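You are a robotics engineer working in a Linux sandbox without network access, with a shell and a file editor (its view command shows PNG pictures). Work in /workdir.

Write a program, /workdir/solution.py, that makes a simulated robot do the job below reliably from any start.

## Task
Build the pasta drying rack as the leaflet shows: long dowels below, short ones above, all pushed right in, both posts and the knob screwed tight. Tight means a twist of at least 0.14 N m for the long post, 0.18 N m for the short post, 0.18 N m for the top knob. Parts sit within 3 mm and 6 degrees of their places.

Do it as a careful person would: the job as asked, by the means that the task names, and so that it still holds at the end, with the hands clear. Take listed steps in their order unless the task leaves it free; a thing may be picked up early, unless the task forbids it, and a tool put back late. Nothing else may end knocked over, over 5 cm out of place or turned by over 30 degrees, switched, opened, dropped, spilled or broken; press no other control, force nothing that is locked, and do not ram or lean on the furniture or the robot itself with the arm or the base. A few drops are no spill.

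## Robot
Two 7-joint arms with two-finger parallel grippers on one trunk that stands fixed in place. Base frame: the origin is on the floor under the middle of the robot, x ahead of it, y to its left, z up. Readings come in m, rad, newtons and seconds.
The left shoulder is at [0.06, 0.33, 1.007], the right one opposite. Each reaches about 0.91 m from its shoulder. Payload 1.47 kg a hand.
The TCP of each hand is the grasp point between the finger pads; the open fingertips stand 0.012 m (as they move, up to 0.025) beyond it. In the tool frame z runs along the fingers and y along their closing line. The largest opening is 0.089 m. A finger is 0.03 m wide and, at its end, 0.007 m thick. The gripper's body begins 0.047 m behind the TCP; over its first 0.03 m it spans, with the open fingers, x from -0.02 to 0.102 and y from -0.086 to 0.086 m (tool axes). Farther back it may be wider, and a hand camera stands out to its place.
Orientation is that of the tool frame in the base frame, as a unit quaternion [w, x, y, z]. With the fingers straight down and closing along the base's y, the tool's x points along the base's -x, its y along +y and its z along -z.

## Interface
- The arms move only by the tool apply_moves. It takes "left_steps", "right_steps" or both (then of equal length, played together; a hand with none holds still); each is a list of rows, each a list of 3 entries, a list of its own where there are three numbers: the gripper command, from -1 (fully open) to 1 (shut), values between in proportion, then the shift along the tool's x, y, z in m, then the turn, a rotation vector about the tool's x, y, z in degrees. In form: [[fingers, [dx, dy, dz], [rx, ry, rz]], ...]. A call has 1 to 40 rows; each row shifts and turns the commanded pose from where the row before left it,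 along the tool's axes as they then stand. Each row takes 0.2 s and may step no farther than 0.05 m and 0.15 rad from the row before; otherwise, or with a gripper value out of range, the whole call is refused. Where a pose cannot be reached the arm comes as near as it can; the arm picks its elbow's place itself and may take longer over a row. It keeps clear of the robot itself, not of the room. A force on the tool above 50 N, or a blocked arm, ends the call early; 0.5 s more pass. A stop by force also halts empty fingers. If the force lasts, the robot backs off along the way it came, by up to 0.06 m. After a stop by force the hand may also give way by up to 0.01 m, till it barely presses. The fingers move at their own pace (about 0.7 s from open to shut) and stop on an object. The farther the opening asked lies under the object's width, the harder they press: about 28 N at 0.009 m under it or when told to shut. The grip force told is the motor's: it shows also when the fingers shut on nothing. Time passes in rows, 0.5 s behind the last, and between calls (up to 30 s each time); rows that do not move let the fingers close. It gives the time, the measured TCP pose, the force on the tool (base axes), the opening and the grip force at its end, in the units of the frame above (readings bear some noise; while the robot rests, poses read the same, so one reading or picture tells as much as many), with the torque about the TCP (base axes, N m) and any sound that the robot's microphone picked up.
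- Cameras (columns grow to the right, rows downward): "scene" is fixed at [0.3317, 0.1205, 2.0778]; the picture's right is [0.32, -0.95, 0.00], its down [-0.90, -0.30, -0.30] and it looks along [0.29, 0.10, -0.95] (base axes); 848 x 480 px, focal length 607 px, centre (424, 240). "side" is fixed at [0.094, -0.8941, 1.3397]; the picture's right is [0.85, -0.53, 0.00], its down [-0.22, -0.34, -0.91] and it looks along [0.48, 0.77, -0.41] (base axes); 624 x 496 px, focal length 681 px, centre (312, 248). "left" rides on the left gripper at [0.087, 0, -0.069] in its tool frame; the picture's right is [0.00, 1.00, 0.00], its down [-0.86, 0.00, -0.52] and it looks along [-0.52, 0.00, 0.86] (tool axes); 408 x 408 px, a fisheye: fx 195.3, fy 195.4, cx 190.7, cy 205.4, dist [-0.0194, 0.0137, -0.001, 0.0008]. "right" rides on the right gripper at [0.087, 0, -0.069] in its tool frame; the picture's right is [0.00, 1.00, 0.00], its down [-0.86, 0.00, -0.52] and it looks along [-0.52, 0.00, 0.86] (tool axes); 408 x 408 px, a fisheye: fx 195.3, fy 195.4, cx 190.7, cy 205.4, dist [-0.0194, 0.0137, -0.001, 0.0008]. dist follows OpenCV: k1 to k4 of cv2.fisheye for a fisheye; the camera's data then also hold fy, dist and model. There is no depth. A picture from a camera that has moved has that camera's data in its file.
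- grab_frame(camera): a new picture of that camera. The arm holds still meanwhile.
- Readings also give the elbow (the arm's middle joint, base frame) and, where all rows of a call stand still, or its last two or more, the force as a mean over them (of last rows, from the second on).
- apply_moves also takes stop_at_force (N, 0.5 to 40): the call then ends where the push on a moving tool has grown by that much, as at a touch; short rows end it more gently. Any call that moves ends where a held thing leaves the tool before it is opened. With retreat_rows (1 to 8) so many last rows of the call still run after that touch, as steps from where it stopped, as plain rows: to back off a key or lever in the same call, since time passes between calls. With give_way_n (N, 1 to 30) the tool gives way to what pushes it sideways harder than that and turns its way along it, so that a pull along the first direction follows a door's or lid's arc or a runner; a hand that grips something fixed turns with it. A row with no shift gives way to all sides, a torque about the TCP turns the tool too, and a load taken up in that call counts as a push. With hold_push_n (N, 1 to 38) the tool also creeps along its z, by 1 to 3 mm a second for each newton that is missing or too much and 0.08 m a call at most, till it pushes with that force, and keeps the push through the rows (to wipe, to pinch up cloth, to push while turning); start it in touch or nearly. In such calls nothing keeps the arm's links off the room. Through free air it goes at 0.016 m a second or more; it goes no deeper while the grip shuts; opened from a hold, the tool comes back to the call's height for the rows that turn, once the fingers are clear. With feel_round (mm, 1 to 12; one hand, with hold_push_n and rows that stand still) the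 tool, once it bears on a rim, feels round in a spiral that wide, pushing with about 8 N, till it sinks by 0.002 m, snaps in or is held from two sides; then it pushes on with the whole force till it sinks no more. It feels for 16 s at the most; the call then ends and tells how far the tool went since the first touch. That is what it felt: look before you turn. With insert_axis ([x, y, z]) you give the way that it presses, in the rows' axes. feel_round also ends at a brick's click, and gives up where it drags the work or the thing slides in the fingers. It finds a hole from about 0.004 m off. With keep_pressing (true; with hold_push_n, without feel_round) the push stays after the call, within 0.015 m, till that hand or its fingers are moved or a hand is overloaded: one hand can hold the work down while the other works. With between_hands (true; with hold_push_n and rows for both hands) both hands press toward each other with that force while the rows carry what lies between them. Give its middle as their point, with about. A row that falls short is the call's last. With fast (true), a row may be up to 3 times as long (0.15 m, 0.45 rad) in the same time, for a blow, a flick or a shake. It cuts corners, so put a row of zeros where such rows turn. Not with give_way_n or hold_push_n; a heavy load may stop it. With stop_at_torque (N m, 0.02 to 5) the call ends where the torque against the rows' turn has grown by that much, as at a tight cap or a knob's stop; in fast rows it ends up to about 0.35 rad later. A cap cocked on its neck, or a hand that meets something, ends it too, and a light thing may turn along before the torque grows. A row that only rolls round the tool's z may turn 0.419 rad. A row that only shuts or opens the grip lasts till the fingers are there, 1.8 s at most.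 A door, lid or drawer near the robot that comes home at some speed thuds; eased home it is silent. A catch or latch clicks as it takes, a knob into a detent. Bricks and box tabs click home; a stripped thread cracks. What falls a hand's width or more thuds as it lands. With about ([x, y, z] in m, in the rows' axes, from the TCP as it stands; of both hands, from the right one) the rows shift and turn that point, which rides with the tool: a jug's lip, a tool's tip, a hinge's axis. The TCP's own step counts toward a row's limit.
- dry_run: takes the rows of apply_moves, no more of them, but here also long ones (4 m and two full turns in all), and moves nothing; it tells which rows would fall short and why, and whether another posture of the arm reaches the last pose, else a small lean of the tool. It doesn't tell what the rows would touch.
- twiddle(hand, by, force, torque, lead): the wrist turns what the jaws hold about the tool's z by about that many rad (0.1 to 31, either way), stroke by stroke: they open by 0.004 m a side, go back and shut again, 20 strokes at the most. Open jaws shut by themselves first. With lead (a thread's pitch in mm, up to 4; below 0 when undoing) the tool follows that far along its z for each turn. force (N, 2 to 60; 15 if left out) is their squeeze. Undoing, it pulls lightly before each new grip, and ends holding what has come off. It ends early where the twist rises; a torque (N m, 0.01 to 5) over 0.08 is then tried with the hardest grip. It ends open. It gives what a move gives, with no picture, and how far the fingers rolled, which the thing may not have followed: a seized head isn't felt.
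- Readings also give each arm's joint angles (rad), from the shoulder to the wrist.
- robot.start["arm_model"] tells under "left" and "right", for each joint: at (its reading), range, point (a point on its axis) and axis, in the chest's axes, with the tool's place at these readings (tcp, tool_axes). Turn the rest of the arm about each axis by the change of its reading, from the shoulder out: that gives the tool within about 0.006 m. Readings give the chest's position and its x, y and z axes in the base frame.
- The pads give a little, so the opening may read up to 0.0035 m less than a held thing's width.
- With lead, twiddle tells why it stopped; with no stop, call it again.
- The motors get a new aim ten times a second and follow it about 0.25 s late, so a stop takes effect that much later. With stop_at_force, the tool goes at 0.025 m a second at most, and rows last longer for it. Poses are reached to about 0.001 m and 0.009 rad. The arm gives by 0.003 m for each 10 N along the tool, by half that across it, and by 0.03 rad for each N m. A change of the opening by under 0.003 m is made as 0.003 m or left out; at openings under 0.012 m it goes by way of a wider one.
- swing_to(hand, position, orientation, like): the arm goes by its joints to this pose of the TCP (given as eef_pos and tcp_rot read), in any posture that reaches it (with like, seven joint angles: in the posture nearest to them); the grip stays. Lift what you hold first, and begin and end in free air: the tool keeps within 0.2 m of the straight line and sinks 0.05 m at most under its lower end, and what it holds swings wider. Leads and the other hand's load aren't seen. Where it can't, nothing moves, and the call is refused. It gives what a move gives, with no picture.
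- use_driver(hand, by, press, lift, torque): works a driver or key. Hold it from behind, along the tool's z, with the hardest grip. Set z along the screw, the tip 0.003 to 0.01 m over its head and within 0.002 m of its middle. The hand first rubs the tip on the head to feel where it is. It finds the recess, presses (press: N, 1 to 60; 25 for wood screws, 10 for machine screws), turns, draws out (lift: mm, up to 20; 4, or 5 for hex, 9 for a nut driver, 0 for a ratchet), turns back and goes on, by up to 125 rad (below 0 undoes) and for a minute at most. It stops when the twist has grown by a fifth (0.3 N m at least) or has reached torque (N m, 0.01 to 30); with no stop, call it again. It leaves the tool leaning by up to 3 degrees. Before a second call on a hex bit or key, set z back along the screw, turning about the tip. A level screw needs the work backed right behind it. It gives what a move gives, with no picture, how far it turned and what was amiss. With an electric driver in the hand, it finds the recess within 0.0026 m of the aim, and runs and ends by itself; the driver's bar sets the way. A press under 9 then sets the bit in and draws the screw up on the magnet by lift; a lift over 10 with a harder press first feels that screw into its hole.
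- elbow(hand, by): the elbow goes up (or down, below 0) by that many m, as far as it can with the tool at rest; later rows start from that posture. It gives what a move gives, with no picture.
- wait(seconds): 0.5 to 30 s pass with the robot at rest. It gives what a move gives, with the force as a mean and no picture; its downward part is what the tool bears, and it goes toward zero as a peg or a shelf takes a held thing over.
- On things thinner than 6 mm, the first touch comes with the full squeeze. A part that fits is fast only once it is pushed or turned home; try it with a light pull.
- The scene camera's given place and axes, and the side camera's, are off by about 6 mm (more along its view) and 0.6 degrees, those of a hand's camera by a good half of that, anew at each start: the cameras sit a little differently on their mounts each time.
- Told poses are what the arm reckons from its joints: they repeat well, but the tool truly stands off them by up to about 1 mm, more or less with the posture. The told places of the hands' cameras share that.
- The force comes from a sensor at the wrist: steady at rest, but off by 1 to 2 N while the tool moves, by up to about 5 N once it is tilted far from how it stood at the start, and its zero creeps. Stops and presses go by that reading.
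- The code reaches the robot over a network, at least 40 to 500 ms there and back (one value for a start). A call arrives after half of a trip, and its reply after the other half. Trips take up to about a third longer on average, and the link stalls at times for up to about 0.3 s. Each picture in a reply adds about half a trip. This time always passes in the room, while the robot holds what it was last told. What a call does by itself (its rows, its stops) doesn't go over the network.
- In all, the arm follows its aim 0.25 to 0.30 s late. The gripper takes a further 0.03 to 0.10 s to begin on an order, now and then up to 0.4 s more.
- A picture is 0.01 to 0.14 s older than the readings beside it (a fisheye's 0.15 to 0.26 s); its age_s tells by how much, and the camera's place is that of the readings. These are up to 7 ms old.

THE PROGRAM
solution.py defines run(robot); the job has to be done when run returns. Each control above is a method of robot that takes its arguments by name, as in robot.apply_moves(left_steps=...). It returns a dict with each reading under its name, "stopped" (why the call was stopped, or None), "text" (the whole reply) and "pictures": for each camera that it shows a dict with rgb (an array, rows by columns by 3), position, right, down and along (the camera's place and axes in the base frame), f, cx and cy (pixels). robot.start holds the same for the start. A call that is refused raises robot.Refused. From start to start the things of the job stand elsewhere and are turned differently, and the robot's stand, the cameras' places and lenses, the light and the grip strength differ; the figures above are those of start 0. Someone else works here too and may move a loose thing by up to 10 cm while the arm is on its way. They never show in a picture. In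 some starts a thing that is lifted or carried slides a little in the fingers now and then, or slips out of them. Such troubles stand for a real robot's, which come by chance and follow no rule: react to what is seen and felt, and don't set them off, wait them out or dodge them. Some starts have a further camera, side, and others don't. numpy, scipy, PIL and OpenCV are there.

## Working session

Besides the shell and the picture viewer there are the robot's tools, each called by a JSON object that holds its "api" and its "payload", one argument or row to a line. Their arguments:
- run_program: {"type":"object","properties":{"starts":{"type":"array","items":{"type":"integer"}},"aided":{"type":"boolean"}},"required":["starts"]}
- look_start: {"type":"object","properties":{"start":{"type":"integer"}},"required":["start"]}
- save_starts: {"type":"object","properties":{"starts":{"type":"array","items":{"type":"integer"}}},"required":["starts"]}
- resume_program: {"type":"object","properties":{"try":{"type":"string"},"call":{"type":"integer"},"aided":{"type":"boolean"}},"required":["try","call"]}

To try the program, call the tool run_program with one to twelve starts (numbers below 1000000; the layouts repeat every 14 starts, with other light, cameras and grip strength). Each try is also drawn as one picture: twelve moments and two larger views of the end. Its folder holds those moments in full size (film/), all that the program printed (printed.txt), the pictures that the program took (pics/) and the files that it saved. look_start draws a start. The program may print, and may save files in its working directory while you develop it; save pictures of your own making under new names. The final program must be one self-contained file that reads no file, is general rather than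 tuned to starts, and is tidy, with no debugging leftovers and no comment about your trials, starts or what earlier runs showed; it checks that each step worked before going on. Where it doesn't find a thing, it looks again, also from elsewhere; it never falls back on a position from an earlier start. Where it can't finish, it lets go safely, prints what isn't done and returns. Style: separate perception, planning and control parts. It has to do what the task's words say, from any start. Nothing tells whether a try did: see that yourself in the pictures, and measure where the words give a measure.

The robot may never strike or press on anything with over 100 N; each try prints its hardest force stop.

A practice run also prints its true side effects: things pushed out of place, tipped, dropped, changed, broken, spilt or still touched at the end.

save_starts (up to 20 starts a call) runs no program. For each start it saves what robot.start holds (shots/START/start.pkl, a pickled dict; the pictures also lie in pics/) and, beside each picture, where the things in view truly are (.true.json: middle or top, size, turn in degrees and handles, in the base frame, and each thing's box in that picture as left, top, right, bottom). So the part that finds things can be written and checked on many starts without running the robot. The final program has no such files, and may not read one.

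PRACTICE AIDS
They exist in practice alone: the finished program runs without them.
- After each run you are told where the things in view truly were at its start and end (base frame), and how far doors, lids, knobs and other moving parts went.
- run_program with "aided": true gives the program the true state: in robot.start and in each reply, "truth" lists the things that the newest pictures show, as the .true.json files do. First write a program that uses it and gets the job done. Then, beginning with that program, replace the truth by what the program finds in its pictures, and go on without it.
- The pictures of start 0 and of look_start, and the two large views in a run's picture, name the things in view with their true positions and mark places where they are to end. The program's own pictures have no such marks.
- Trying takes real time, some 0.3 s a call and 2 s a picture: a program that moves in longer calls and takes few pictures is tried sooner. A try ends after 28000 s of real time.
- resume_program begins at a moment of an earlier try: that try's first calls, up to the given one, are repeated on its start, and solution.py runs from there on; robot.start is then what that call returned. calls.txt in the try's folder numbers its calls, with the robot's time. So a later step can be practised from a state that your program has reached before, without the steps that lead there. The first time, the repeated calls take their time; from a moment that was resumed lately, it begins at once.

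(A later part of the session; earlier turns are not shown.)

```bash
cd /workdir && wc -l dev/src/* && cat dev/src/00_head.py dev/src/10_parts.py
```

```text
   58 dev/src/00_head.py
  214 dev/src/10_parts.py
  539 dev/src/20_percep.py
  184 dev/src/30_plan.py
  246 dev/src/40_control.py
  684 dev/src/50_job.py
 1925 total
"""Builds the pasta drying rack.

The foot is drawn within reach of both arms. Each tier is then a post screwed onto the stack, a hub slid onto
the post and four dowels pushed into the hub while the other hand holds it. The knob closes the stack.
"""
import copy
from itertools import product

import cv2
import numpy as np
from scipy.linalg import block_diag
from scipy.spatial.transform import Rotation

UP = np.array([0.0, 0.0, 1.0])


class Trouble(Exception):
    """A step did not work."""


def unit(vectors):
    return vectors / (np.linalg.norm(vectors, axis=-1, keepdims=True) + 1e-12)


def turn(axis, degrees):
    return Rotation.from_euler(axis, degrees, degrees=True).as_matrix()


def rotation_vector(matrix):
    return Rotation.from_matrix(matrix).as_rotvec()


def rotation_matrix(vector):
    return cv2.Rodrigues(np.asarray(vector, float))[0]


def bearing(degrees):
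    """The level unit vector that points at this angle from the base's x axis."""
    return np.array([np.cos(np.radians(degrees)), np.sin(np.radians(degrees)), 0.0])


def angle_of(vector):
    return float(np.degrees(np.arctan2(vector[1], vector[0])))


def wrap(degrees, period=360.0):
    return (degrees + period / 2) % period - period / 2


def at_height(point, z):
    return np.array([point[0], point[1], z])


def swung(pose, centre, rotation):
    """A pose, turned about a point."""
    return centre + rotation @ (pose[0] - centre), rotation @ pose[1]


# ---------------------------------------------------------------- the parts (m)

class Kind:
    """A turned part. Its profile lists (height, radius) round the convex piece by which it is seen."""

    def __init__(self, name, wood, profile, top, grip, opening,
                 stub=None, shaded=-1.0, in_tray=0.005, rests=0.0, turns=0, torque=0.0):
        self.name, self.wood = name, wood
        self.profile = np.array(profile, float)
        self.radius = self.profile[:, 1].max()
        self.length = np.ptp(self.profile[:, 0])
        self.middle = (self.profile[0, 0] + self.profile[-1, 0]) / 2
        self.lies = self.profile[0, 0] < 0
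        self.top = top              # its far end, with tenon and stud, from its origin
        self.grip = grip            # where the pads take it, from its origin
        self.opening = opening      # of the fingers that go round it
        self.stub = stub            # the middle of its tenon or neck, if its two ends differ
        self.shaded = shaded        # below this height its outline is lost in its own shadow
        self.in_tray = in_tray      # its origin over the table, as it is laid out
        self.rests = rests          # how far it stands over its seat before it is screwed down
        self.turns = turns          # how many turns that takes
        self.torque = torque        # the twist that makes it tight (N m)


def rod(low, high, radius, bevel):
    return [(low, 0), (low, radius - bevel), (low + bevel, radius),
            (high - bevel, radius), (high, radius - bevel), (high, 0)]


FOOT = Kind('foot', 'dark', [(0, 0), (0, 0.081), (0.004, 0.0852), (0.0113, 0.0852), (0.013, 0.083), (0.022, 0.025),
                             (0.022, 0)], top=0.034, grip=0.028, opening=0.025, shaded=0.01, in_tray=0.0)
HUB = Kind('hub', 'dark', rod(0, 0.026, 0.029, 0.002), top=0.026, grip=0.013, opening=0.072)
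LONG_POST = Kind('long post', 'light', rod(0, 0.105, 0.014, 0.0003), top=0.143, grip=0.0735, opening=0.06,
                 stub=0.118, rests=0.004, turns=3, torque=0.14)
SHORT_POST = Kind('short post', 'light', rod(0, 0.062, 0.014, 0.0003), top=0.1, grip=0.035, opening=0.06,
                  stub=0.075, rests=0.004, turns=3, torque=0.18)
KNOB = Kind('top knob', 'light', [(0.016, 0), (0.016, 0.014), (0.019, 0.0167), (0.0305, 0.0167), (0.034, 0.012),
                                  (0.036, 0.004), (0.036, 0)], top=0.036, grip=0.024, opening=0.06,
            stub=0.005, shaded=0.02, rests=0.007, turns=6, torque=0.18)
LONG_DOWEL = Kind('long dowel', 'light', rod(-0.0775, 0.0775, 0.005, 0.001), top=0.0775, grip=0.0, opening=0.028,
                  in_tray=0.021)
SHORT_DOWEL = Kind('short dowel', 'light', rod(-0.0575, 0.0575, 0.005, 0.001), top=0.0575, grip=0.0, opening=0.028,
                   in_tray=0.021)
KIT = {FOOT: 1, HUB: 2, LONG_POST: 1, SHORT_POST: 1, KNOB: 1, LONG_DOWEL: 4, SHORT_DOWEL: 4}

TABLE_GUESS = 0.74      # the hand cameras measure the true height
TOUCH_HEIGHT = 0.0502   # of the TCP over the table, when the pitched fingers touch the foot beside its stud
HOLE_RADIUS = 0.0053
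HOLE_DEPTH = 0.0185
FIT_LENGTH = 0.012      # the inner stretch of a hole, in which a dowel sits tight
STAGGER = 45.0          # degrees between the dowels of the two tiers
KNOB_DRAG = 4.5         # degrees by which the knob takes the hub along as it gets tight

PAD = np.array([-0.006, 0.0, 0.0145])           # the middle of the shut pads, in the tool frame
PALM = np.array([-0.004, 0.0, -0.047])          # where the end of a dowel that lies along the fingers meets the body


def gripper_boxes(opening):
    """The gripper as boxes in the tool frame, each given by a grid of points: the body, then the fingers."""
    half = opening / 2
    boxes = [((-0.04, 0.034), (-0.055, 0.055), (-0.13, -0.05))]
    for side in (-1, 1):
        boxes += [((-0.015, 0.015), (side * half, side * (half + 0.009)), (-0.02, 0.026 - 1.6 * opening ** 2)),
                  ((-0.017, 0.017), (side * (half + 0.004), side * (half + 0.022)), (-0.047, -0.004)),
                  ((-0.017, 0.017), (side * (half + 0.004), side * (half + 0.045)), (-0.06, -0.03))]
    return [np.stack(np.meshgrid(*(np.linspace(*span, 4) for span in box)), -1).reshape(-1, 3) for box in boxes]


class Thing:
    """A part at a place, with the direction of its axis."""

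    def __init__(self, kind, place, axis=UP):
        self.kind, self.place, self.axis = kind, np.array(place, float), np.array(axis, float)
        self.support = 0.0      # the share of its outline that the last pictures bore out

    def copy(self):
        return Thing(self.kind, self.place, self.axis)

    def toward(self, direction):
        """The same thing, end for end if its axis points against a direction."""
        axis = self.axis if self.axis @ direction >= 0 else -self.axis
        return Thing(self.kind, self.centre - axis * self.kind.middle, axis)

    def into(self, place, axes):
        """The same thing, given in the frame of a pose."""
        return Thing(self.kind, (self.place - place) @ axes, self.axis @ axes)

    def out_of(self, place, axes):
        return Thing(self.kind, place + axes @ self.place, axes @ self.axis)

    @property
    def centre(self):
        return self.place + self.axis * self.kind.middle

    @property
    def lying(self):
        return abs(self.axis[2]) < 0.7

    @property
    def top(self):
        return self.centre[2] + self.kind.radius if self.lying else self.place[2] + self.kind.top

    def distance(self, points):
        """How far points lie from the cylinder that holds the whole part."""
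        offset = points - self.place
        along = offset @ self.axis
        across = np.linalg.norm(offset - along[..., None] * self.axis, axis=-1)
        beyond = np.maximum(along - self.kind.top, min(self.kind.profile[0, 0], 0) - along)
        return np.hypot(np.maximum(beyond, 0), np.maximum(across - self.kind.radius, 0))

    def outline(self, eye, spacing=0.005):
        """Points on the silhouette as seen from the eye, and the outward directions across it."""
        heights, radii = self.kind.profile.T
        rise, spread = np.diff(heights), np.diff(radii)
        length = np.hypot(rise, spread)
        face_up, face_out = -spread / length, rise / length
        height = (eye - self.place) @ self.axis
        toward = eye - self.place - height * self.axis + 1e-6
        distance = np.linalg.norm(toward)
        toward /= distance
        aside = np.cross(self.axis, toward)

        count = int(np.clip(2 * np.pi * self.kind.radius / spacing * 2, 16, 64))
        round_ = (np.arange(count) + 0.5) * 2 * np.pi / count
        facing = (face_up * (height - heights[:-1]) - face_out * radii[:-1])[:, None] \
            + (face_out * distance)[:, None] * np.cos(round_) > 0
        face, step = np.nonzero(facing[:-1] != facing[1:])
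        h, r, angle = heights[face + 1], radii[face + 1], round_[step]
        up, out = face_up[face] + face_up[face + 1], face_out[face] + face_out[face + 1]
        on_ring = np.ones(len(h), bool)
        for i in np.nonzero((rise > 0.01) & (np.abs(spread) < 1e-6) & (radii[:-1] < distance))[0]:
            along = np.linspace(heights[i], heights[i + 1], int(rise[i] / spacing / 1.5) + 3)[1:-1]
            for side in (-1, 1):
                ones = np.ones(len(along))
                h, r = np.r_[h, along], np.r_[r, ones * radii[i]]
                angle = np.r_[angle, ones * side * np.arccos(radii[i] / distance)]
                up, out, on_ring = np.r_[up, 0 * ones], np.r_[out, ones], np.r_[on_ring, ones < 0]

        radial = np.outer(np.cos(angle), toward) + np.outer(np.sin(angle), aside)
        points = self.place + np.outer(h, self.axis) + r[:, None] * radial
        tangents = np.where(on_ring[:, None], np.cross(self.axis, radial), self.axis)
        across = unit(np.cross(tangents, points - eye))
        outward = np.outer(up, self.axis) + out[:, None] * radial
        return points, across * np.sign(np.sum(across * outward, axis=1))[:, None]


class Tier:
    """A hub on the rack, the directions of its dowels, and the side (1 is left) from which they go in."""

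    def __init__(self, dowel, side, height):
        self.dowel, self.side, self.height = dowel, side, height
        self.spokes = []
        self.home = HUB.radius - HOLE_DEPTH + dowel.length / 2    # from the axis to the middle of a dowel

    def turn(self, degrees):
        self.spokes = [angle + degrees for angle in self.spokes]

    def handiest(self):
        """The direction of the dowel that its hand reaches best."""
        return min(self.spokes, key=lambda angle: abs(wrap(angle - 128 * self.side)))


class Rack:
    """What has been built so far. It stands loose, so its place is measured anew at every step."""

    def __init__(self, foot):
        self.place = foot.place.copy()
        self.stack = [(FOOT, 0.0)]      # each part's kind, and the height of its origin over the table
        self.tiers = []
        self.drawn = False      # whether it has been brought to the spot where it is built

    def at(self, z):
        return at_height(self.place, z)

    @property
    def parts(self):
        return [Thing(kind, self.place + UP * height) for kind, height in self.stack]

    @property
    def things(self):
        return self.parts + [self.spoke(tier, angle) for tier in self.tiers for angle in tier.spokes]

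    @property
    def top(self):
        return max(part.top for part in self.parts)

    @property
    def handle(self):
        """The uppermost part by which the rack can be held."""
        return [part for part in self.parts if part.kind is not KNOB][-1]

    def rest_for(self, kind):
        """The height at which a new part comes to rest, before it is screwed down."""
        last = self.parts[-1]
        return last.place[2] + last.kind.length + kind.rests

    def add(self, kind):
        self.stack.append((kind, self.rest_for(kind) - self.place[2]))

    def screwed_down(self):
        kind, height = self.stack.pop()
        self.stack.append((kind, height - kind.rests))

    def hub(self, tier):
        return Thing(HUB, self.at(tier.height - HUB.middle))

    def sticks_out(self, dowel):
        """How far a dowel of the uppermost tier is from home."""
        return np.linalg.norm((dowel.place - self.place)[:2]) - self.tiers[-1].home

    def spoke(self, tier, angle):
        return Thing(tier.dowel, self.at(tier.height) + bearing(angle) * tier.home, bearing(angle))
```

```bash
cd /workdir && cat dev/src/50_job.py
```

```text
# ---------------------------------------------------------------- the job

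class Job:
    """The steps of the leaflet. Each raises Trouble if it does not work, and may then be tried again."""

    def __init__(self, robot):
        self.body = Body(robot)
        self.eyes = Eyes(self.body)
        self.hands = {hand.sign: hand for hand in self.body.hands.values()}
        self.loose = []
        self.rack = None
        self.spot = None
        self.scene = None
        self.tries = 0

    def steps(self):
        steps = [('find the parts', self.take_stock), ('draw the foot near', self.draw_foot)]
        for post, dowel in ((LONG_POST, LONG_DOWEL), (SHORT_POST, SHORT_DOWEL)):
            steps += [(f'set the {post.name} on', self.mount, post), (f'screw the {post.name} tight', self.tighten),
                      (f'slide a hub onto the {post.name}', self.mount, HUB, dowel),
                      ('turn a hole of that hub to the side', self.aim_hub)]
            for number in range(1, 5):
                steps += [(f'push {dowel.name} {number} in', self.fit_dowel, number), ('turn the hub on', self.turn_on)]
        return steps + [('stagger the tiers', self.stagger), ('set the top knob on', self.mount, KNOB),
                        ('screw the top knob tight', self.tighten), ('take the hands away', self.stand_back)]

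    # -- getting about

    @property
    def cruise(self):
        """A height for the TCP at which the fingers pass over the loose parts and the rack."""
        return max(self.eyes.table + 0.2, self.rack.top + 0.04 if self.rack else 0.0)

    def rise(self, hand, z=0.0):
        z = max(z, self.cruise)
        if hand.aim[0][2] < z - 0.005:
            hand.move(at_height(hand.aim[0], z))

    def park(self, hand):
        """An empty hand waits beside the robot, a loaded one over its tray."""
        if hand.held is None:
            place, axes = np.array([0.36, hand.sign * 0.48, self.eyes.table + 0.34]), tool_axes(0, 20)
        else:
            place, axes = at_height(self.spot + [0.08, hand.sign * 0.28, 0], self.cruise + 0.03), tool_axes(0)
        if np.linalg.norm(hand.place - place) > 0.01:
            hand.travel(place, axes)

    def withdraw(self, hand):
        """Lets go of what is fixed and gets out of the way. A loose part is kept."""
        hand.move(*hand.pose)
        if hand.held is not None and not hand.grips(2 * hand.held.kind.radius):
            hand.held = None
        if hand.held is None and hand.fingers > 0.99:
            hand.open(hand.width + 0.02)
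        self.rise(hand, self.cruise + (max(hand.place[2] - hand.load.place[2], 0) if hand.held else 0.0))
        self.park(hand)

    def stand_back(self):
        for hand in self.hands.values():
            self.withdraw(hand)

    def get_ready(self):
        """Before a step is tried again, the hands get clear. Before any step, the rack has to be at its spot."""
        moved = self.rack and self.rack.drawn and np.linalg.norm((self.rack.place - self.spot)[:2]) > 0.022
        if self.tries or moved:
            self.stand_back()
        if moved:
            self.draw_rack()

    def side_of(self, part):
        return 1 if part.place[1] > self.spot[1] else -1

    # -- finding

    def lookouts(self):
        """Views of the table: by the scene camera first, then by the hands' cameras from several places."""
        self.stand_back()
        self.scene = self.eyes.look('scene')
        if self.rack is None:
            self.eyes.find_table(self.scene)
        yield self.scene
        for side, (x, y, heading) in product(self.hands, ((0.52, 0.45, 0), (0.72, 0.25, -15), (0.52, 0.12, -25))):
            hand = self.hands[side]
            self.park(self.hands[-side])
            hand.travel(*pose_at(np.array([x, y * side, self.cruise + 0.03]), heading * side), opening=0.004)
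            yield self.eyes.look(hand.side)

    def take_stock(self):
        """Finds the foot and the hubs; each hand's camera then looks at the tray round one hub from many sides."""
        eyes, feet, hubs = self.eyes, [], []
        for view in self.lookouts():
            feet = feet or eyes.as_laid_out(view, FOOT)
            hubs += eyes.as_laid_out(view.without(hubs), HUB)
            if feet and len(hubs) >= 2:
                break
        else:
            raise Trouble('the foot and the hubs are not to be seen')
        foot, heights, shifts, seen = feet[0], [], [], []
        for side, hub in zip((-1, 1), sorted(hubs[:2], key=lambda each: each.place[1])):
            hand, views = self.hands[side], []
            self.park(self.hands[-side])
            for pose in survey_poses(hub, side):
                hand.travel(*pose, opening=0.004)
                views.append(eyes.look(hand.side))
            parts, table = eyes.calibrate(hand.side, views, foot, hub)
            heights.append(table)
            shifts += [part.place - guess.place for part in parts for guess in (foot, hub) if guess.kind is part.kind]
            seen += parts
        eyes.table = np.mean(heights)
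        shift = at_height(np.median(shifts, axis=0) if shifts else 0 * UP, 0)
        eyes.mounts['scene'][:3] += shift @ self.scene.told_axes
        self.rack = Rack(Thing(FOOT, at_height(foot.place + shift, eyes.table)))
        self.spot = eyes.work_spot(self.scene, self.rack.parts[0])
        self.loose = [part for part in seen if part.kind is not FOOT]
        for kind in (LONG_DOWEL, SHORT_DOWEL):
            self.loose += eyes.as_laid_out(self.scene, kind)[:KIT[kind]]

    def missing(self, kind):
        known = self.rack.things + self.loose + [hand.held for hand in self.hands.values() if hand.held]
        return sum(thing.kind is kind for thing in known) < KIT[kind]

    def alike(self, kind):
        """The known things that could be taken for a part of a kind."""
        return [thing for thing in self.rack.things + self.loose if thing.kind.wood == kind.wood]

    def find_again(self, kind):
        """Looks all over the table for a part that has fallen or has been moved."""
        wrong = []
        for view in self.lookouts():
            for guess in self.eyes.strays(view.without(self.alike(kind)), kind, self.eyes.within_reach)[:3]:
                if all(separation(guess, other) > 0.03 for other in wrong):
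                    part = self.inspect(guess)
                    if part is not None:
                        self.loose.append(part)
                        return
                    wrong.append(guess)

    def inspect(self, guess):
        """Looks at what seems to be a stray part from three sides. Gives the part, or None."""
        hand = self.hands[self.side_of(guess)]
        heading, views = angle_of(guess.place - hand.chain.shoulder), []
        self.park(self.hands[-hand.sign])
        for offset in ((-0.13, 0, 0), (-0.04, 0.08, 0), (-0.04, -0.08, 0)):
            pose = pose_at(at_height(guess.centre, self.cruise) + turn('z', heading) @ offset, heading)
            if hand.chain.posture(*pose) is not None:
                hand.travel(*pose, opening=0.004)
                views.append(self.eyes.look(hand.side).without(self.alike(guess.kind)))
        return self.eyes.pin_down(views, guess) if len(views) > 1 else None

    def choose(self, kind, side):
        """A loose part of a kind and the way to take it; of several, the nearest to the rack on the given side."""
        if self.missing(kind):
            self.find_again(kind)
        parts = [part for part in self.loose if part.kind is kind]
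        if not parts:
            raise Trouble(f'no {kind.name} is to be seen')
        for part in sorted(parts, key=lambda each: np.linalg.norm(each.place - self.spot - [0, 0.1 * side, 0])):
            first = side if kind.lies else self.side_of(part)
            ways = list(grasps(self.hands[first], part, 0.0, (0, 15, -15)[self.tries % 3]))
            ways += grasps(self.hands[-first], part, 0.2 if kind.lies else 0.05, 0)
            grasp = best_grasp(ways, part, [other for other in self.loose if other is not part], self.rack)
            if grasp is not None:
                return part, grasp
        raise Trouble(f'the {kind.name} is out of reach')

    def watch_rack(self, hand, by_stud=False):
        view = self.eyes.look(hand.side)
        self.rack.place = self.eyes.rack_place(view, self.rack, by_stud)
        return view

    # -- the foot

    def draw_foot(self):
        """Takes the foot by its stud and slides it over the table to the work spot."""
        rack, hand = self.rack, self.hands[1 if self.spot[1] > 0 else -1]
        heading, stud = -15 * hand.sign, rack.place[2] + FOOT.grip
        self.park(self.hands[-hand.sign])
        for over in (0.17, 0.04):
            for _ in range(3):
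                before = rack.at(stud + over)
                if over > 0.1:
                    hand.travel(*pose_at(before - 0.03 * bearing(heading), heading), opening=FOOT.opening)
                else:
                    hand.move(*pose_at(before, heading))
                self.watch_rack(hand)
                if np.linalg.norm(rack.at(before[2]) - before) < 0.015:
                    break
        place, axes = pose_at(rack.at(stud), heading)
        hand.settle(place + UP * 0.016, axes)
        if hand.move(place - UP * 0.004, step=0.003, stop_at_force=3) is None:
            raise Trouble('the fingers do not touch the foot')
        rise = hand.place[2] - TOUCH_HEIGHT - self.eyes.table
        hand.settle(at_height(place, hand.place[2] + 0.002), axes)
        hand.close()
        if not hand.grips(0.008):
            raise Trouble('the fingers have missed the stud')
        if abs(rise) < 0.005:
            self.eyes.set_table(self.eyes.table + rise)
            rack.place[2] = self.eyes.table
            for part in self.loose:
                part.place[2] = self.eyes.table + part.kind.in_tray
        drag = at_height(self.spot - rack.place, 0)
        place = hand.place + drag
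        hand.move(place, step=0.015)
        hand.move(*hand.corrected(place, axes))
        hand.move(*hand.pose)
        rack.place += drag
        hand.open(FOOT.opening)
        self.rise(hand)
        self.watch_rack(hand)
        if np.linalg.norm((rack.place - self.spot)[:2]) > 0.015:
            raise Trouble('the foot has not come along')
        rack.drawn = True

    def draw_rack(self):
        """Slides the rack back to its spot. It leans a little before it slides, so the hand goes too far and back."""
        rack, hand = self.rack, self.hands[1 if self.rack.place[1] > 0 else -1]
        if rack.handle.kind is FOOT:
            return self.draw_foot()
        heading = -30 * hand.sign
        if rack.handle.kind is HUB and rack.tiers[-1].spokes:
            heading += wrap(rack.tiers[-1].spokes[0] + 45 - heading, 90)
        self.grip_rack(hand, heading)
        drag = at_height(self.spot - rack.place, 0)
        hand.shift(drag + 0.01 * unit(drag), step=0.01)
        hand.shift(-0.008 * unit(drag))
        hand.move(*hand.pose)
        rack.place += drag
        hand.open(0.08)
        self.rise(hand)
        self.watch_rack(hand)
        self.park(hand)
        if len(rack.tiers) == 2 and len(rack.tiers[-1].spokes) == 4:
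            self.stagger()
        elif rack.handle.kind is HUB and rack.tiers[-1].spokes:
            self.find_spoke(self.hands[rack.tiers[-1].side])

    # -- picking up

    def fetch(self, kind, side):
        """Gives a hand that holds a part of a kind so that it can be fitted; for a dowel, the hand of the given side."""
        for _ in range(4):
            for hand in self.hands.values():
                if hand.held is not None:
                    hand.check_grip()
                    if handy(hand.held) and (hand.sign == side or not kind.lies):
                        return hand
                    self.lay_down(hand, side or hand.sign)
            self.pick_up(kind, side)
        raise Trouble(f'the {kind.name} cannot be taken in a useful way')

    def pick_up(self, kind, side):
        """Looks at the part twice on the way down, as it may be moved meanwhile."""
        for _ in range(4):
            part, grasp = self.choose(kind, side)
            hand = grasp.hand
            self.park(self.hands[-hand.sign])
            self.rise(hand)
            place, axes = grasp.pose(part)
            hover = max(self.cruise, part.top + 0.09)
            hand.travel(at_height(place, hover if grasp.pitch > 30 else self.cruise), axes, grasp.opening)
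            if self.spy(hand, part) < 0.04:
                place, axes = grasp.pose(part)
                hand.move(at_height(place, part.top + 0.055), axes)
                if self.spy(hand, part) < 0.01:
                    break
                self.rise(hand)
        else:
            raise Trouble(f'the {kind.name} does not stay in one place')
        self.loose = [other for other in self.loose if other.kind is not kind or separation(other, part) > 0.008]
        place, axes = grasp.pose(part)
        hand.settle(at_height(place, part.top + 0.045), axes)
        if hand.move(place, step=0.005, stop_at_force=8) or hand.force[2] > 2.5:
            if hand.place[2] - place[2] > 0.011:
                raise Trouble(f'the fingers have met something beside the {kind.name}')
            place[2] = hand.place[2] + 0.0015
        hand.settle(place, axes)
        held = (part if kind.stub or not part.lying else part.toward(axes[:, 0])).into(*hand.pose)
        hand.close()
        if not hand.grips(2 * kind.radius):
            raise Trouble(f'the fingers have missed the {kind.name}')
        axis = unit(held.axis * [1, 0, 1])
        hand.held = Thing(kind, (held.place + held.axis * grasp.along) * [1, 0, 1] - axis * grasp.along, axis)
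        hand.shift(UP * 0.03, step=0.015)
        self.rise(hand, hover)
        hand.check_grip()

    def lay_down(self, hand, side):
        """Puts what a hand holds on a bare patch to one side of the rack."""
        held = hand.held
        axes = tool_axes(0, min((pitch_for(held) + 10) % (180 if held.kind.lies else 90) - 10, 70))
        lowest = axes @ held.centre - UP * (held.kind.radius if held.out_of(0, axes).lying else held.kind.middle)
        for patch in self.eyes.bare_patches(self.scene, self.spot + [0.05, 0.2 * side, 0]):
            place = patch - lowest
            if clearance(place, axes, 0.06, self.rack.things + self.loose) > 0.01 and all(
                    each.chain.posture(place + UP * rise, axes) is not None
                    for each in (hand, self.hands[side]) for rise in (0, 0.2)):
                break
        else:
            raise Trouble(f'there is no room to put the {held.kind.name} down')
        self.park(self.hands[-hand.sign])
        self.withdraw(hand)
        hand.travel(at_height(place, hand.place[2]), axes)
        hand.settle(place + UP * 0.05, axes)
        hand.move(place - UP * 0.015, step=0.005, stop_at_force=4)
        hand.move(*hand.pose)
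        hand.open(2 * held.kind.radius + 0.02)
< truncated lines 310-376 >
...   self.rise(hand, place[2] - 0.04)
        hand.travel(place, axes)
        self.check_load(hand)
        if hand.move(*holding_at(rack.top + 0.025), stop_at_force=6):
            raise Trouble(f'the {kind.name} has touched the rack')
        for offset in [0.0] + [0.0025 * bearing(heading + angle) for angle in (0, 180, 60, 240, 120, 300)]:
            hand.settle(*holding_at(rack.top + 0.005, offset), hand.held.place)
            hand.check_grip()
            touched = hand.shift(UP * (rest - rack.top - 0.015), step=0.004, stop_at_force=9) or hand.force[2] > 3
            if hand.load.place[2] < (rack.top + rest) / 2:
                break
            hand.move(hand.place + UP * 0.005)
        else:
            raise Trouble(f'the {kind.name} does not go on')
        if not touched:
            raise Trouble(f'the {kind.name} finds nothing to rest on')
        hand.move(*hand.pose)
        hand.open(kind.opening + 0.003)
        hand.held = None
        hand.shift(0.03 * UP - 0.05 * bearing(heading))
        self.rise(hand, rest + kind.top + 0.05)

    def tighten(self):
        """Screws the uppermost part down, pressing on it so that the loose foot does not turn along."""
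        rack, hand = self.rack, self.hands[1 if self.spot[1] > 0 else -1]
        part = rack.parts[-1]
        kind, z = part.kind, part.place[2] + min(part.kind.profile[-1, 0], part.kind.top - 0.002)
        self.park(self.hands[-hand.sign])
        over = rack.top + 0.032
        hand.travel(rack.at(over), tool_axes(0, 0), kind.opening - 0.008)
        self.watch_rack(hand)
        hand.move(rack.at(over))
        press = -0.01 * UP - 0.003 * bearing(angle_of(rack.place - hand.chain.shoulder))
        turned = 0.0
        for _ in range(kind.turns + 5):
            hand.roll(-WRIST_RANGE - hand.wrist)
            hand.settle(rack.at(z - kind.rests * min(turned / 360 / kind.turns, 1)), hand.aim[1])
            free = hand.torque[2]
            hand.close()
            if not hand.grips(2 * kind.radius):
                raise Trouble(f'the {kind.name} is not between the fingers')
            hand.shift(press)
            press += 0.0004 * (hand.force - 16 * UP)
            wound = hand.wrist
            stopped = hand.roll(WRIST_RANGE - wound, sink=0.001, stop_at_torque=0.12)
            turned += hand.wrist - wound
            if stopped and self.twist_home(hand, press, free) > kind.torque + 0.06:
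                break
            hand.move(*hand.pose)
            hand.open(2 * kind.radius + 0.016)
        else:
            raise Trouble(f'the {kind.name} does not get tight')
        rack.screwed_down()
        hand.move(*hand.pose)
        hand.open(kind.opening - 0.008)
        hand.move(at_height(hand.aim[0], over))
        self.rise(hand)

    @staticmethod
    def twist_home(hand, press, free):
        """Turns on in small steps till the twist is well above what counts as tight. Gives the highest twist."""
        twist = 0.0
        for _ in range(14):
            if twist > 0.35 or hand.wrist > WRIST_RANGE + 8:
                break
            if hand.force[2] < 12:
                hand.shift(press * (1 - hand.force[2] / 16))
            hand.roll(5)
            twist = max(twist, hand.torque[2] - free)
        return twist

    # -- dowels

    def hole_near(self, hand, view, direction):
        angle = view.hole(self.rack.hub(self.rack.tiers[-1]))
        if angle is None:
            raise Trouble(f'the {hand.side} camera sees no hole in the hub')
        return direction + wrap(angle - direction, 90)

    def swing_round(self, hand, degrees):
        """Carries what the hand grips round the rack's axis. Tells how far it has turned."""
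        pose = hand.pose
        hand.follow([swung(pose, self.rack.place, turn('z', angle))
                     for angle in np.linspace(0, degrees, int(abs(degrees) / 5) + 2)[1:]])
        return wrap(angle_of(hand.pose[1][:, 1]) - angle_of(pose[1][:, 1]))

    def grip_rack(self, hand, heading):
        """Takes the rack by its uppermost hub or post."""
        rack, part = self.rack, self.rack.handle
        height = part.place[2] + part.kind.grip
        hand.travel(*holding_pose(rack.at(rack.top + 0.045), heading), opening=0.08)
        self.watch_rack(hand)
        hand.move(*holding_pose(rack.at(rack.top + 0.045), heading))
        hand.settle(*holding_pose(rack.at(height), heading))
        hand.close()
        if not hand.grips(2 * part.kind.radius):
            raise Trouble(f'the fingers have missed the {part.kind.name}')

    def aim_hub(self):
        """Turns the bare hub till a hole faces the hand that brings the dowels."""
        rack, tier = self.rack, self.rack.tiers[-1]
        hand, direction = self.hands[tier.side], FACING * tier.side
        for allowed in (7, 9, 12):
            hand.travel(*pose_at(rack.at(tier.height + 0.03) + 0.13 * bearing(direction), direction + 180))
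            error = self.hole_near(hand, self.watch_rack(hand), direction) - direction
            self.rise(hand, tier.height + 0.09)
            if abs(error) < allowed:
                return
            self.grip_rack(hand, -40 * tier.side + error / 2)
            self.swing_round(hand, -error)
            hand.open(0.08)
            hand.shift(UP * 0.075)
        raise Trouble('the hub does not turn')

    def fit_dowel(self, number):
        """Pushes a dowel in with the grip and, where that slips first, with the palm on its far end."""
        tier = self.rack.tiers[-1]
        hand, holder = self.hands[tier.side], self.hands[-tier.side]
        felt_home = False
        if len(tier.spokes) < number:
            felt_home = self.insert_dowel()
        else:
            self.find_spoke(hand)
            self.grip_rack(holder, tier.spokes[-1] - HOLDER_ANGLE * tier.side)
            tier.turn(self.swing_round(holder, wrap(FACING * tier.side - tier.spokes[-1])))
            holder.anchor = holder.pose
        hole = tier.spokes[-1]
        for allowed in () if felt_home else (0.0003, 0.0012):
            view, short = self.find_spoke(hand)
            if short < allowed:
                break
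            self.push_end(hand, holder, hole, view)
        self.withdraw(holder)
        if self.find_spoke(hand)[1] > 0.002 + 0.0003 * self.tries:
            raise Trouble('the dowel does not go home')

    def insert_dowel(self):
        """One hand holds the hub; the other pushes a dowel into the free hole. Tells if it has felt the bottom."""
        rack, tier = self.rack, self.rack.tiers[-1]
        hand, holder = self.fetch(tier.dowel, tier.side), self.hands[-tier.side]
        direction = FACING * tier.side

        def holding_at(gap, across=0.0, up=0.0):
            """The pose that has the dowel in line with the hole, and a gap between its tip and the hub."""
            axes = tool_axes(direction + 180, pitch_for(hand.held))
            middle = rack.at(tier.height + up) + turn('z', direction) @ [tier.home + HOLE_DEPTH + gap, across, 0]
            return middle - axes @ hand.held.place, axes

        hand.travel(*holding_at(0.04, up=0.04))
        view = self.check_load(hand)
        direction = self.hole_near(hand, view, direction)
        hand.move(*holding_at(0.025))
        direction = self.hole_near(hand, self.watch_rack(hand), direction)
        self.grip_rack(holder, direction - HOLDER_ANGLE * tier.side)
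        self.watch_rack(hand)
        out, tip = bearing(direction), hand.held.place + hand.held.axis * tier.dowel.top
        for across, up in 0.0025 * np.array([(0, 0), (0, 1), (0, -1), (1, 0), (-1, 0), (0, 2), (0, -2)]):
            mouth, axes = holding_at(0.0, across, up)
            hand.settle(mouth + 0.005 * out, axes, tip)
            hand.check_grip()
            hand.shift(-0.018 * out, step=0.003, stop_at_force=7)
            if (mouth - hand.place + holder.place - holder.anchor[0]) @ out > 0.0033:
                break
            hand.move(mouth + 0.005 * out)
        else:
            hand.move(mouth + 0.025 * out)
            raise Trouble('the dowel does not find the hole')
        tier.spokes = [direction + 90 * tier.side * behind for behind in range(len(tier.spokes), -1, -1)]
        hand.held = None
        squeeze = Squeeze(hand, holder, mouth, axes, out)
        way, force = squeeze.way, squeeze.force
        while squeeze.step(30) and force[-1] < 26.5 and way[-1] < HOLE_DEPTH and not went_home(way, force):
            pass
        squeeze.ease_off()
        hand.open(tier.dowel.opening)
        hand.shift(UP * 0.05)
        return went_home(way, force)

    def push_end(self, hand, holder, direction, from_above):
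        """Takes the dowel lengthwise between the fingers and pushes on its end with the palm. A dowel that sits loose
        hangs askew and would jam, so it is first lifted in line with the hole; a second view tells how it hangs."""
        rack, tier = self.rack, self.rack.tiers[-1]
        out, axes = bearing(direction), tool_axes(direction + 180, PALM_PITCH)
        hand.shift(0.13 * bearing(direction + 90 * tier.side))
        dowel = self.eyes.newest_dowel([from_above, self.eyes.look(hand.side)], rack)
        hole, short = rack.at(tier.height) + out * (HUB.radius - 0.005), rack.sticks_out(dowel)
        in_line = rack.at(tier.height) + out * (tier.home + tier.dowel.top + short) - axes @ PALM
        sag = rotation_matrix(np.arcsin(dowel.axis[2]) * bearing(direction - 90))
        hanging = swung((in_line + 0.012 * out, axes), hole, sag)
        hand.travel(hanging[0] + UP * 0.06, hanging[1], opening=tier.dowel.opening + 0.012)
        hand.settle(*hanging)
        if not hand.shift(-0.027 * out, step=0.004, stop_at_force=5) and hand.force @ out < 3:
            raise Trouble('the palm has missed the end of the dowel')
        hand.close()
        if not hand.grips(2 * tier.dowel.radius):
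            raise Trouble('the fingers have missed the dowel')
        squeeze = Squeeze(hand, holder, in_line, axes, out)
        for size, lean in sways(direction):
            left = short + 0.0025 - squeeze.way[-1]
            if left > 0 and size < 2 + 800 * left and not squeeze.till_stalled(35 + self.tries, lean, short + 0.005):
                break
        squeeze.ease_off()
        hand.open(tier.dowel.opening)
        hand.shift(0.012 * out)
        hand.shift(UP * 0.055)

    def find_spoke(self, hand):
        """Looks down on the newest dowel and notes its direction. Gives the view, and how far the dowel sticks out."""
        rack, tier = self.rack, self.rack.tiers[-1]
        for _ in range(2):
            angle = tier.spokes[-1]
            over_end = rack.at(tier.height + 0.055) + (tier.home + tier.dowel.top) * bearing(angle)
            hand.travel(*pose_at(over_end, angle + 180), opening=0.08)
            view = self.watch_rack(hand)
            turned = view.spokes(rack.at(tier.height), tier.dowel.length, [angle])
            if turned is None:
                if view.hole(rack.hub(tier)) is not None:
                    tier.spokes.pop()
                raise Trouble('the dowel does not show in the hub')
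            tier.turn(turned)
            if abs(turned) < 6:
                break
        return view, rack.sticks_out(self.eyes.newest_dowel([view], rack))

    def turn_on(self):
        """Turns the hub by its newest dowel: to the next hole, or the full lower tier into its stagger."""
        rack, tier = self.rack, self.rack.tiers[-1]
        hand = self.hands[tier.side]
        target = tier.side * (FACING + 90 if len(tier.spokes) < 4 else 90 + STAGGER * (len(rack.tiers) == 1))
        if self.tries:
            self.find_spoke(hand)
        angle = tier.spokes[-1]
        point = rack.spoke(tier, angle).place
        hand.travel(*pose_at(point + UP * 0.045, angle + 180), opening=tier.dowel.opening)
        hand.settle(*pose_at(point, angle + 180))
        hand.close()
        if not hand.grips(2 * tier.dowel.radius):
            raise Trouble('the fingers have missed the dowel')
        tier.turn(self.swing_round(hand, wrap(target - angle)))
        hand.open(tier.dowel.opening)
        self.rise(hand, tier.height + 0.07)

    def stagger_error(self, hand):
        """Looks down on both tiers. Gives the degrees by which the upper one is off the middle between the lower dowels."""
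        rack, (lower, upper) = self.rack, self.rack.tiers
        angle = upper.handiest()
        hand.travel(*pose_at(rack.at(upper.height + 0.06) + 0.12 * bearing(angle), angle + 180), upper.dowel.opening)
        view = self.watch_rack(hand)
        for tier in (upper, lower):
            turned = view.spokes(rack.at(tier.height), tier.dowel.length, tier.spokes)
            if turned is None:
                raise Trouble(f'the {tier.dowel.name}s do not show')
            tier.turn(turned)
            view = view.without(rack.spoke(tier, each) for each in tier.spokes)
        return wrap(upper.spokes[0] - lower.spokes[0] - STAGGER, 90)

    def stagger(self):
        """Nudges the upper tier round with open fingers, while it still turns freely."""
        tier = self.rack.tiers[-1]
        hand, radius = self.hands[tier.side], tier.home + tier.dowel.top - 0.015
        play = np.degrees((tier.dowel.opening / 2 - tier.dowel.radius) / (radius - 0.012))

        def astride(angle, up=0.0):
            return pose_at(self.rack.at(tier.height + up) + radius * bearing(angle), angle + 180)

        for nudges in range(4):
            by = KNOB_DRAG - self.stagger_error(hand)
            if abs(by) < 1.5 + 0.5 * nudges:
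                return
            angle = tier.handiest()
            hand.travel(*astride(angle, 0.06))
            hand.settle(*astride(angle))
            sweep = by + play * np.sign(by)
            hand.follow([astride(angle + sweep * share) for share in np.linspace(0, 1, int(abs(sweep)) + 8)])
            hand.move(*astride(angle + by))
            tier.turn(by)
            self.rise(hand)
        raise Trouble('the upper tier does not turn')

    # -- when a step fails

    def set_down(self):
        """Takes the hands away, and puts what they still hold on the table."""
        self.stand_back()
        for hand in self.hands.values():
            if hand.held is not None:
                self.lay_down(hand, hand.sign)
                self.park(hand)


def run(robot):
    job = Job(robot)
    steps = job.steps()
    for done, (name, action, *arguments) in enumerate(steps):
        for job.tries in range(4):
            try:
                job.get_ready()
                action(*arguments)
                break
            except (Trouble, robot.Refused) as trouble:
                print(f'Could not {name}: {trouble}.')
        else:
            print('Giving up. Not done:', '; '.join(step[0] for step in steps[done:]))
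            try:
                job.set_down()
            except (Trouble, robot.Refused) as trouble:
                print(f'Could not clear the hands: {trouble}.')
            return
    print('The rack is built.')
```

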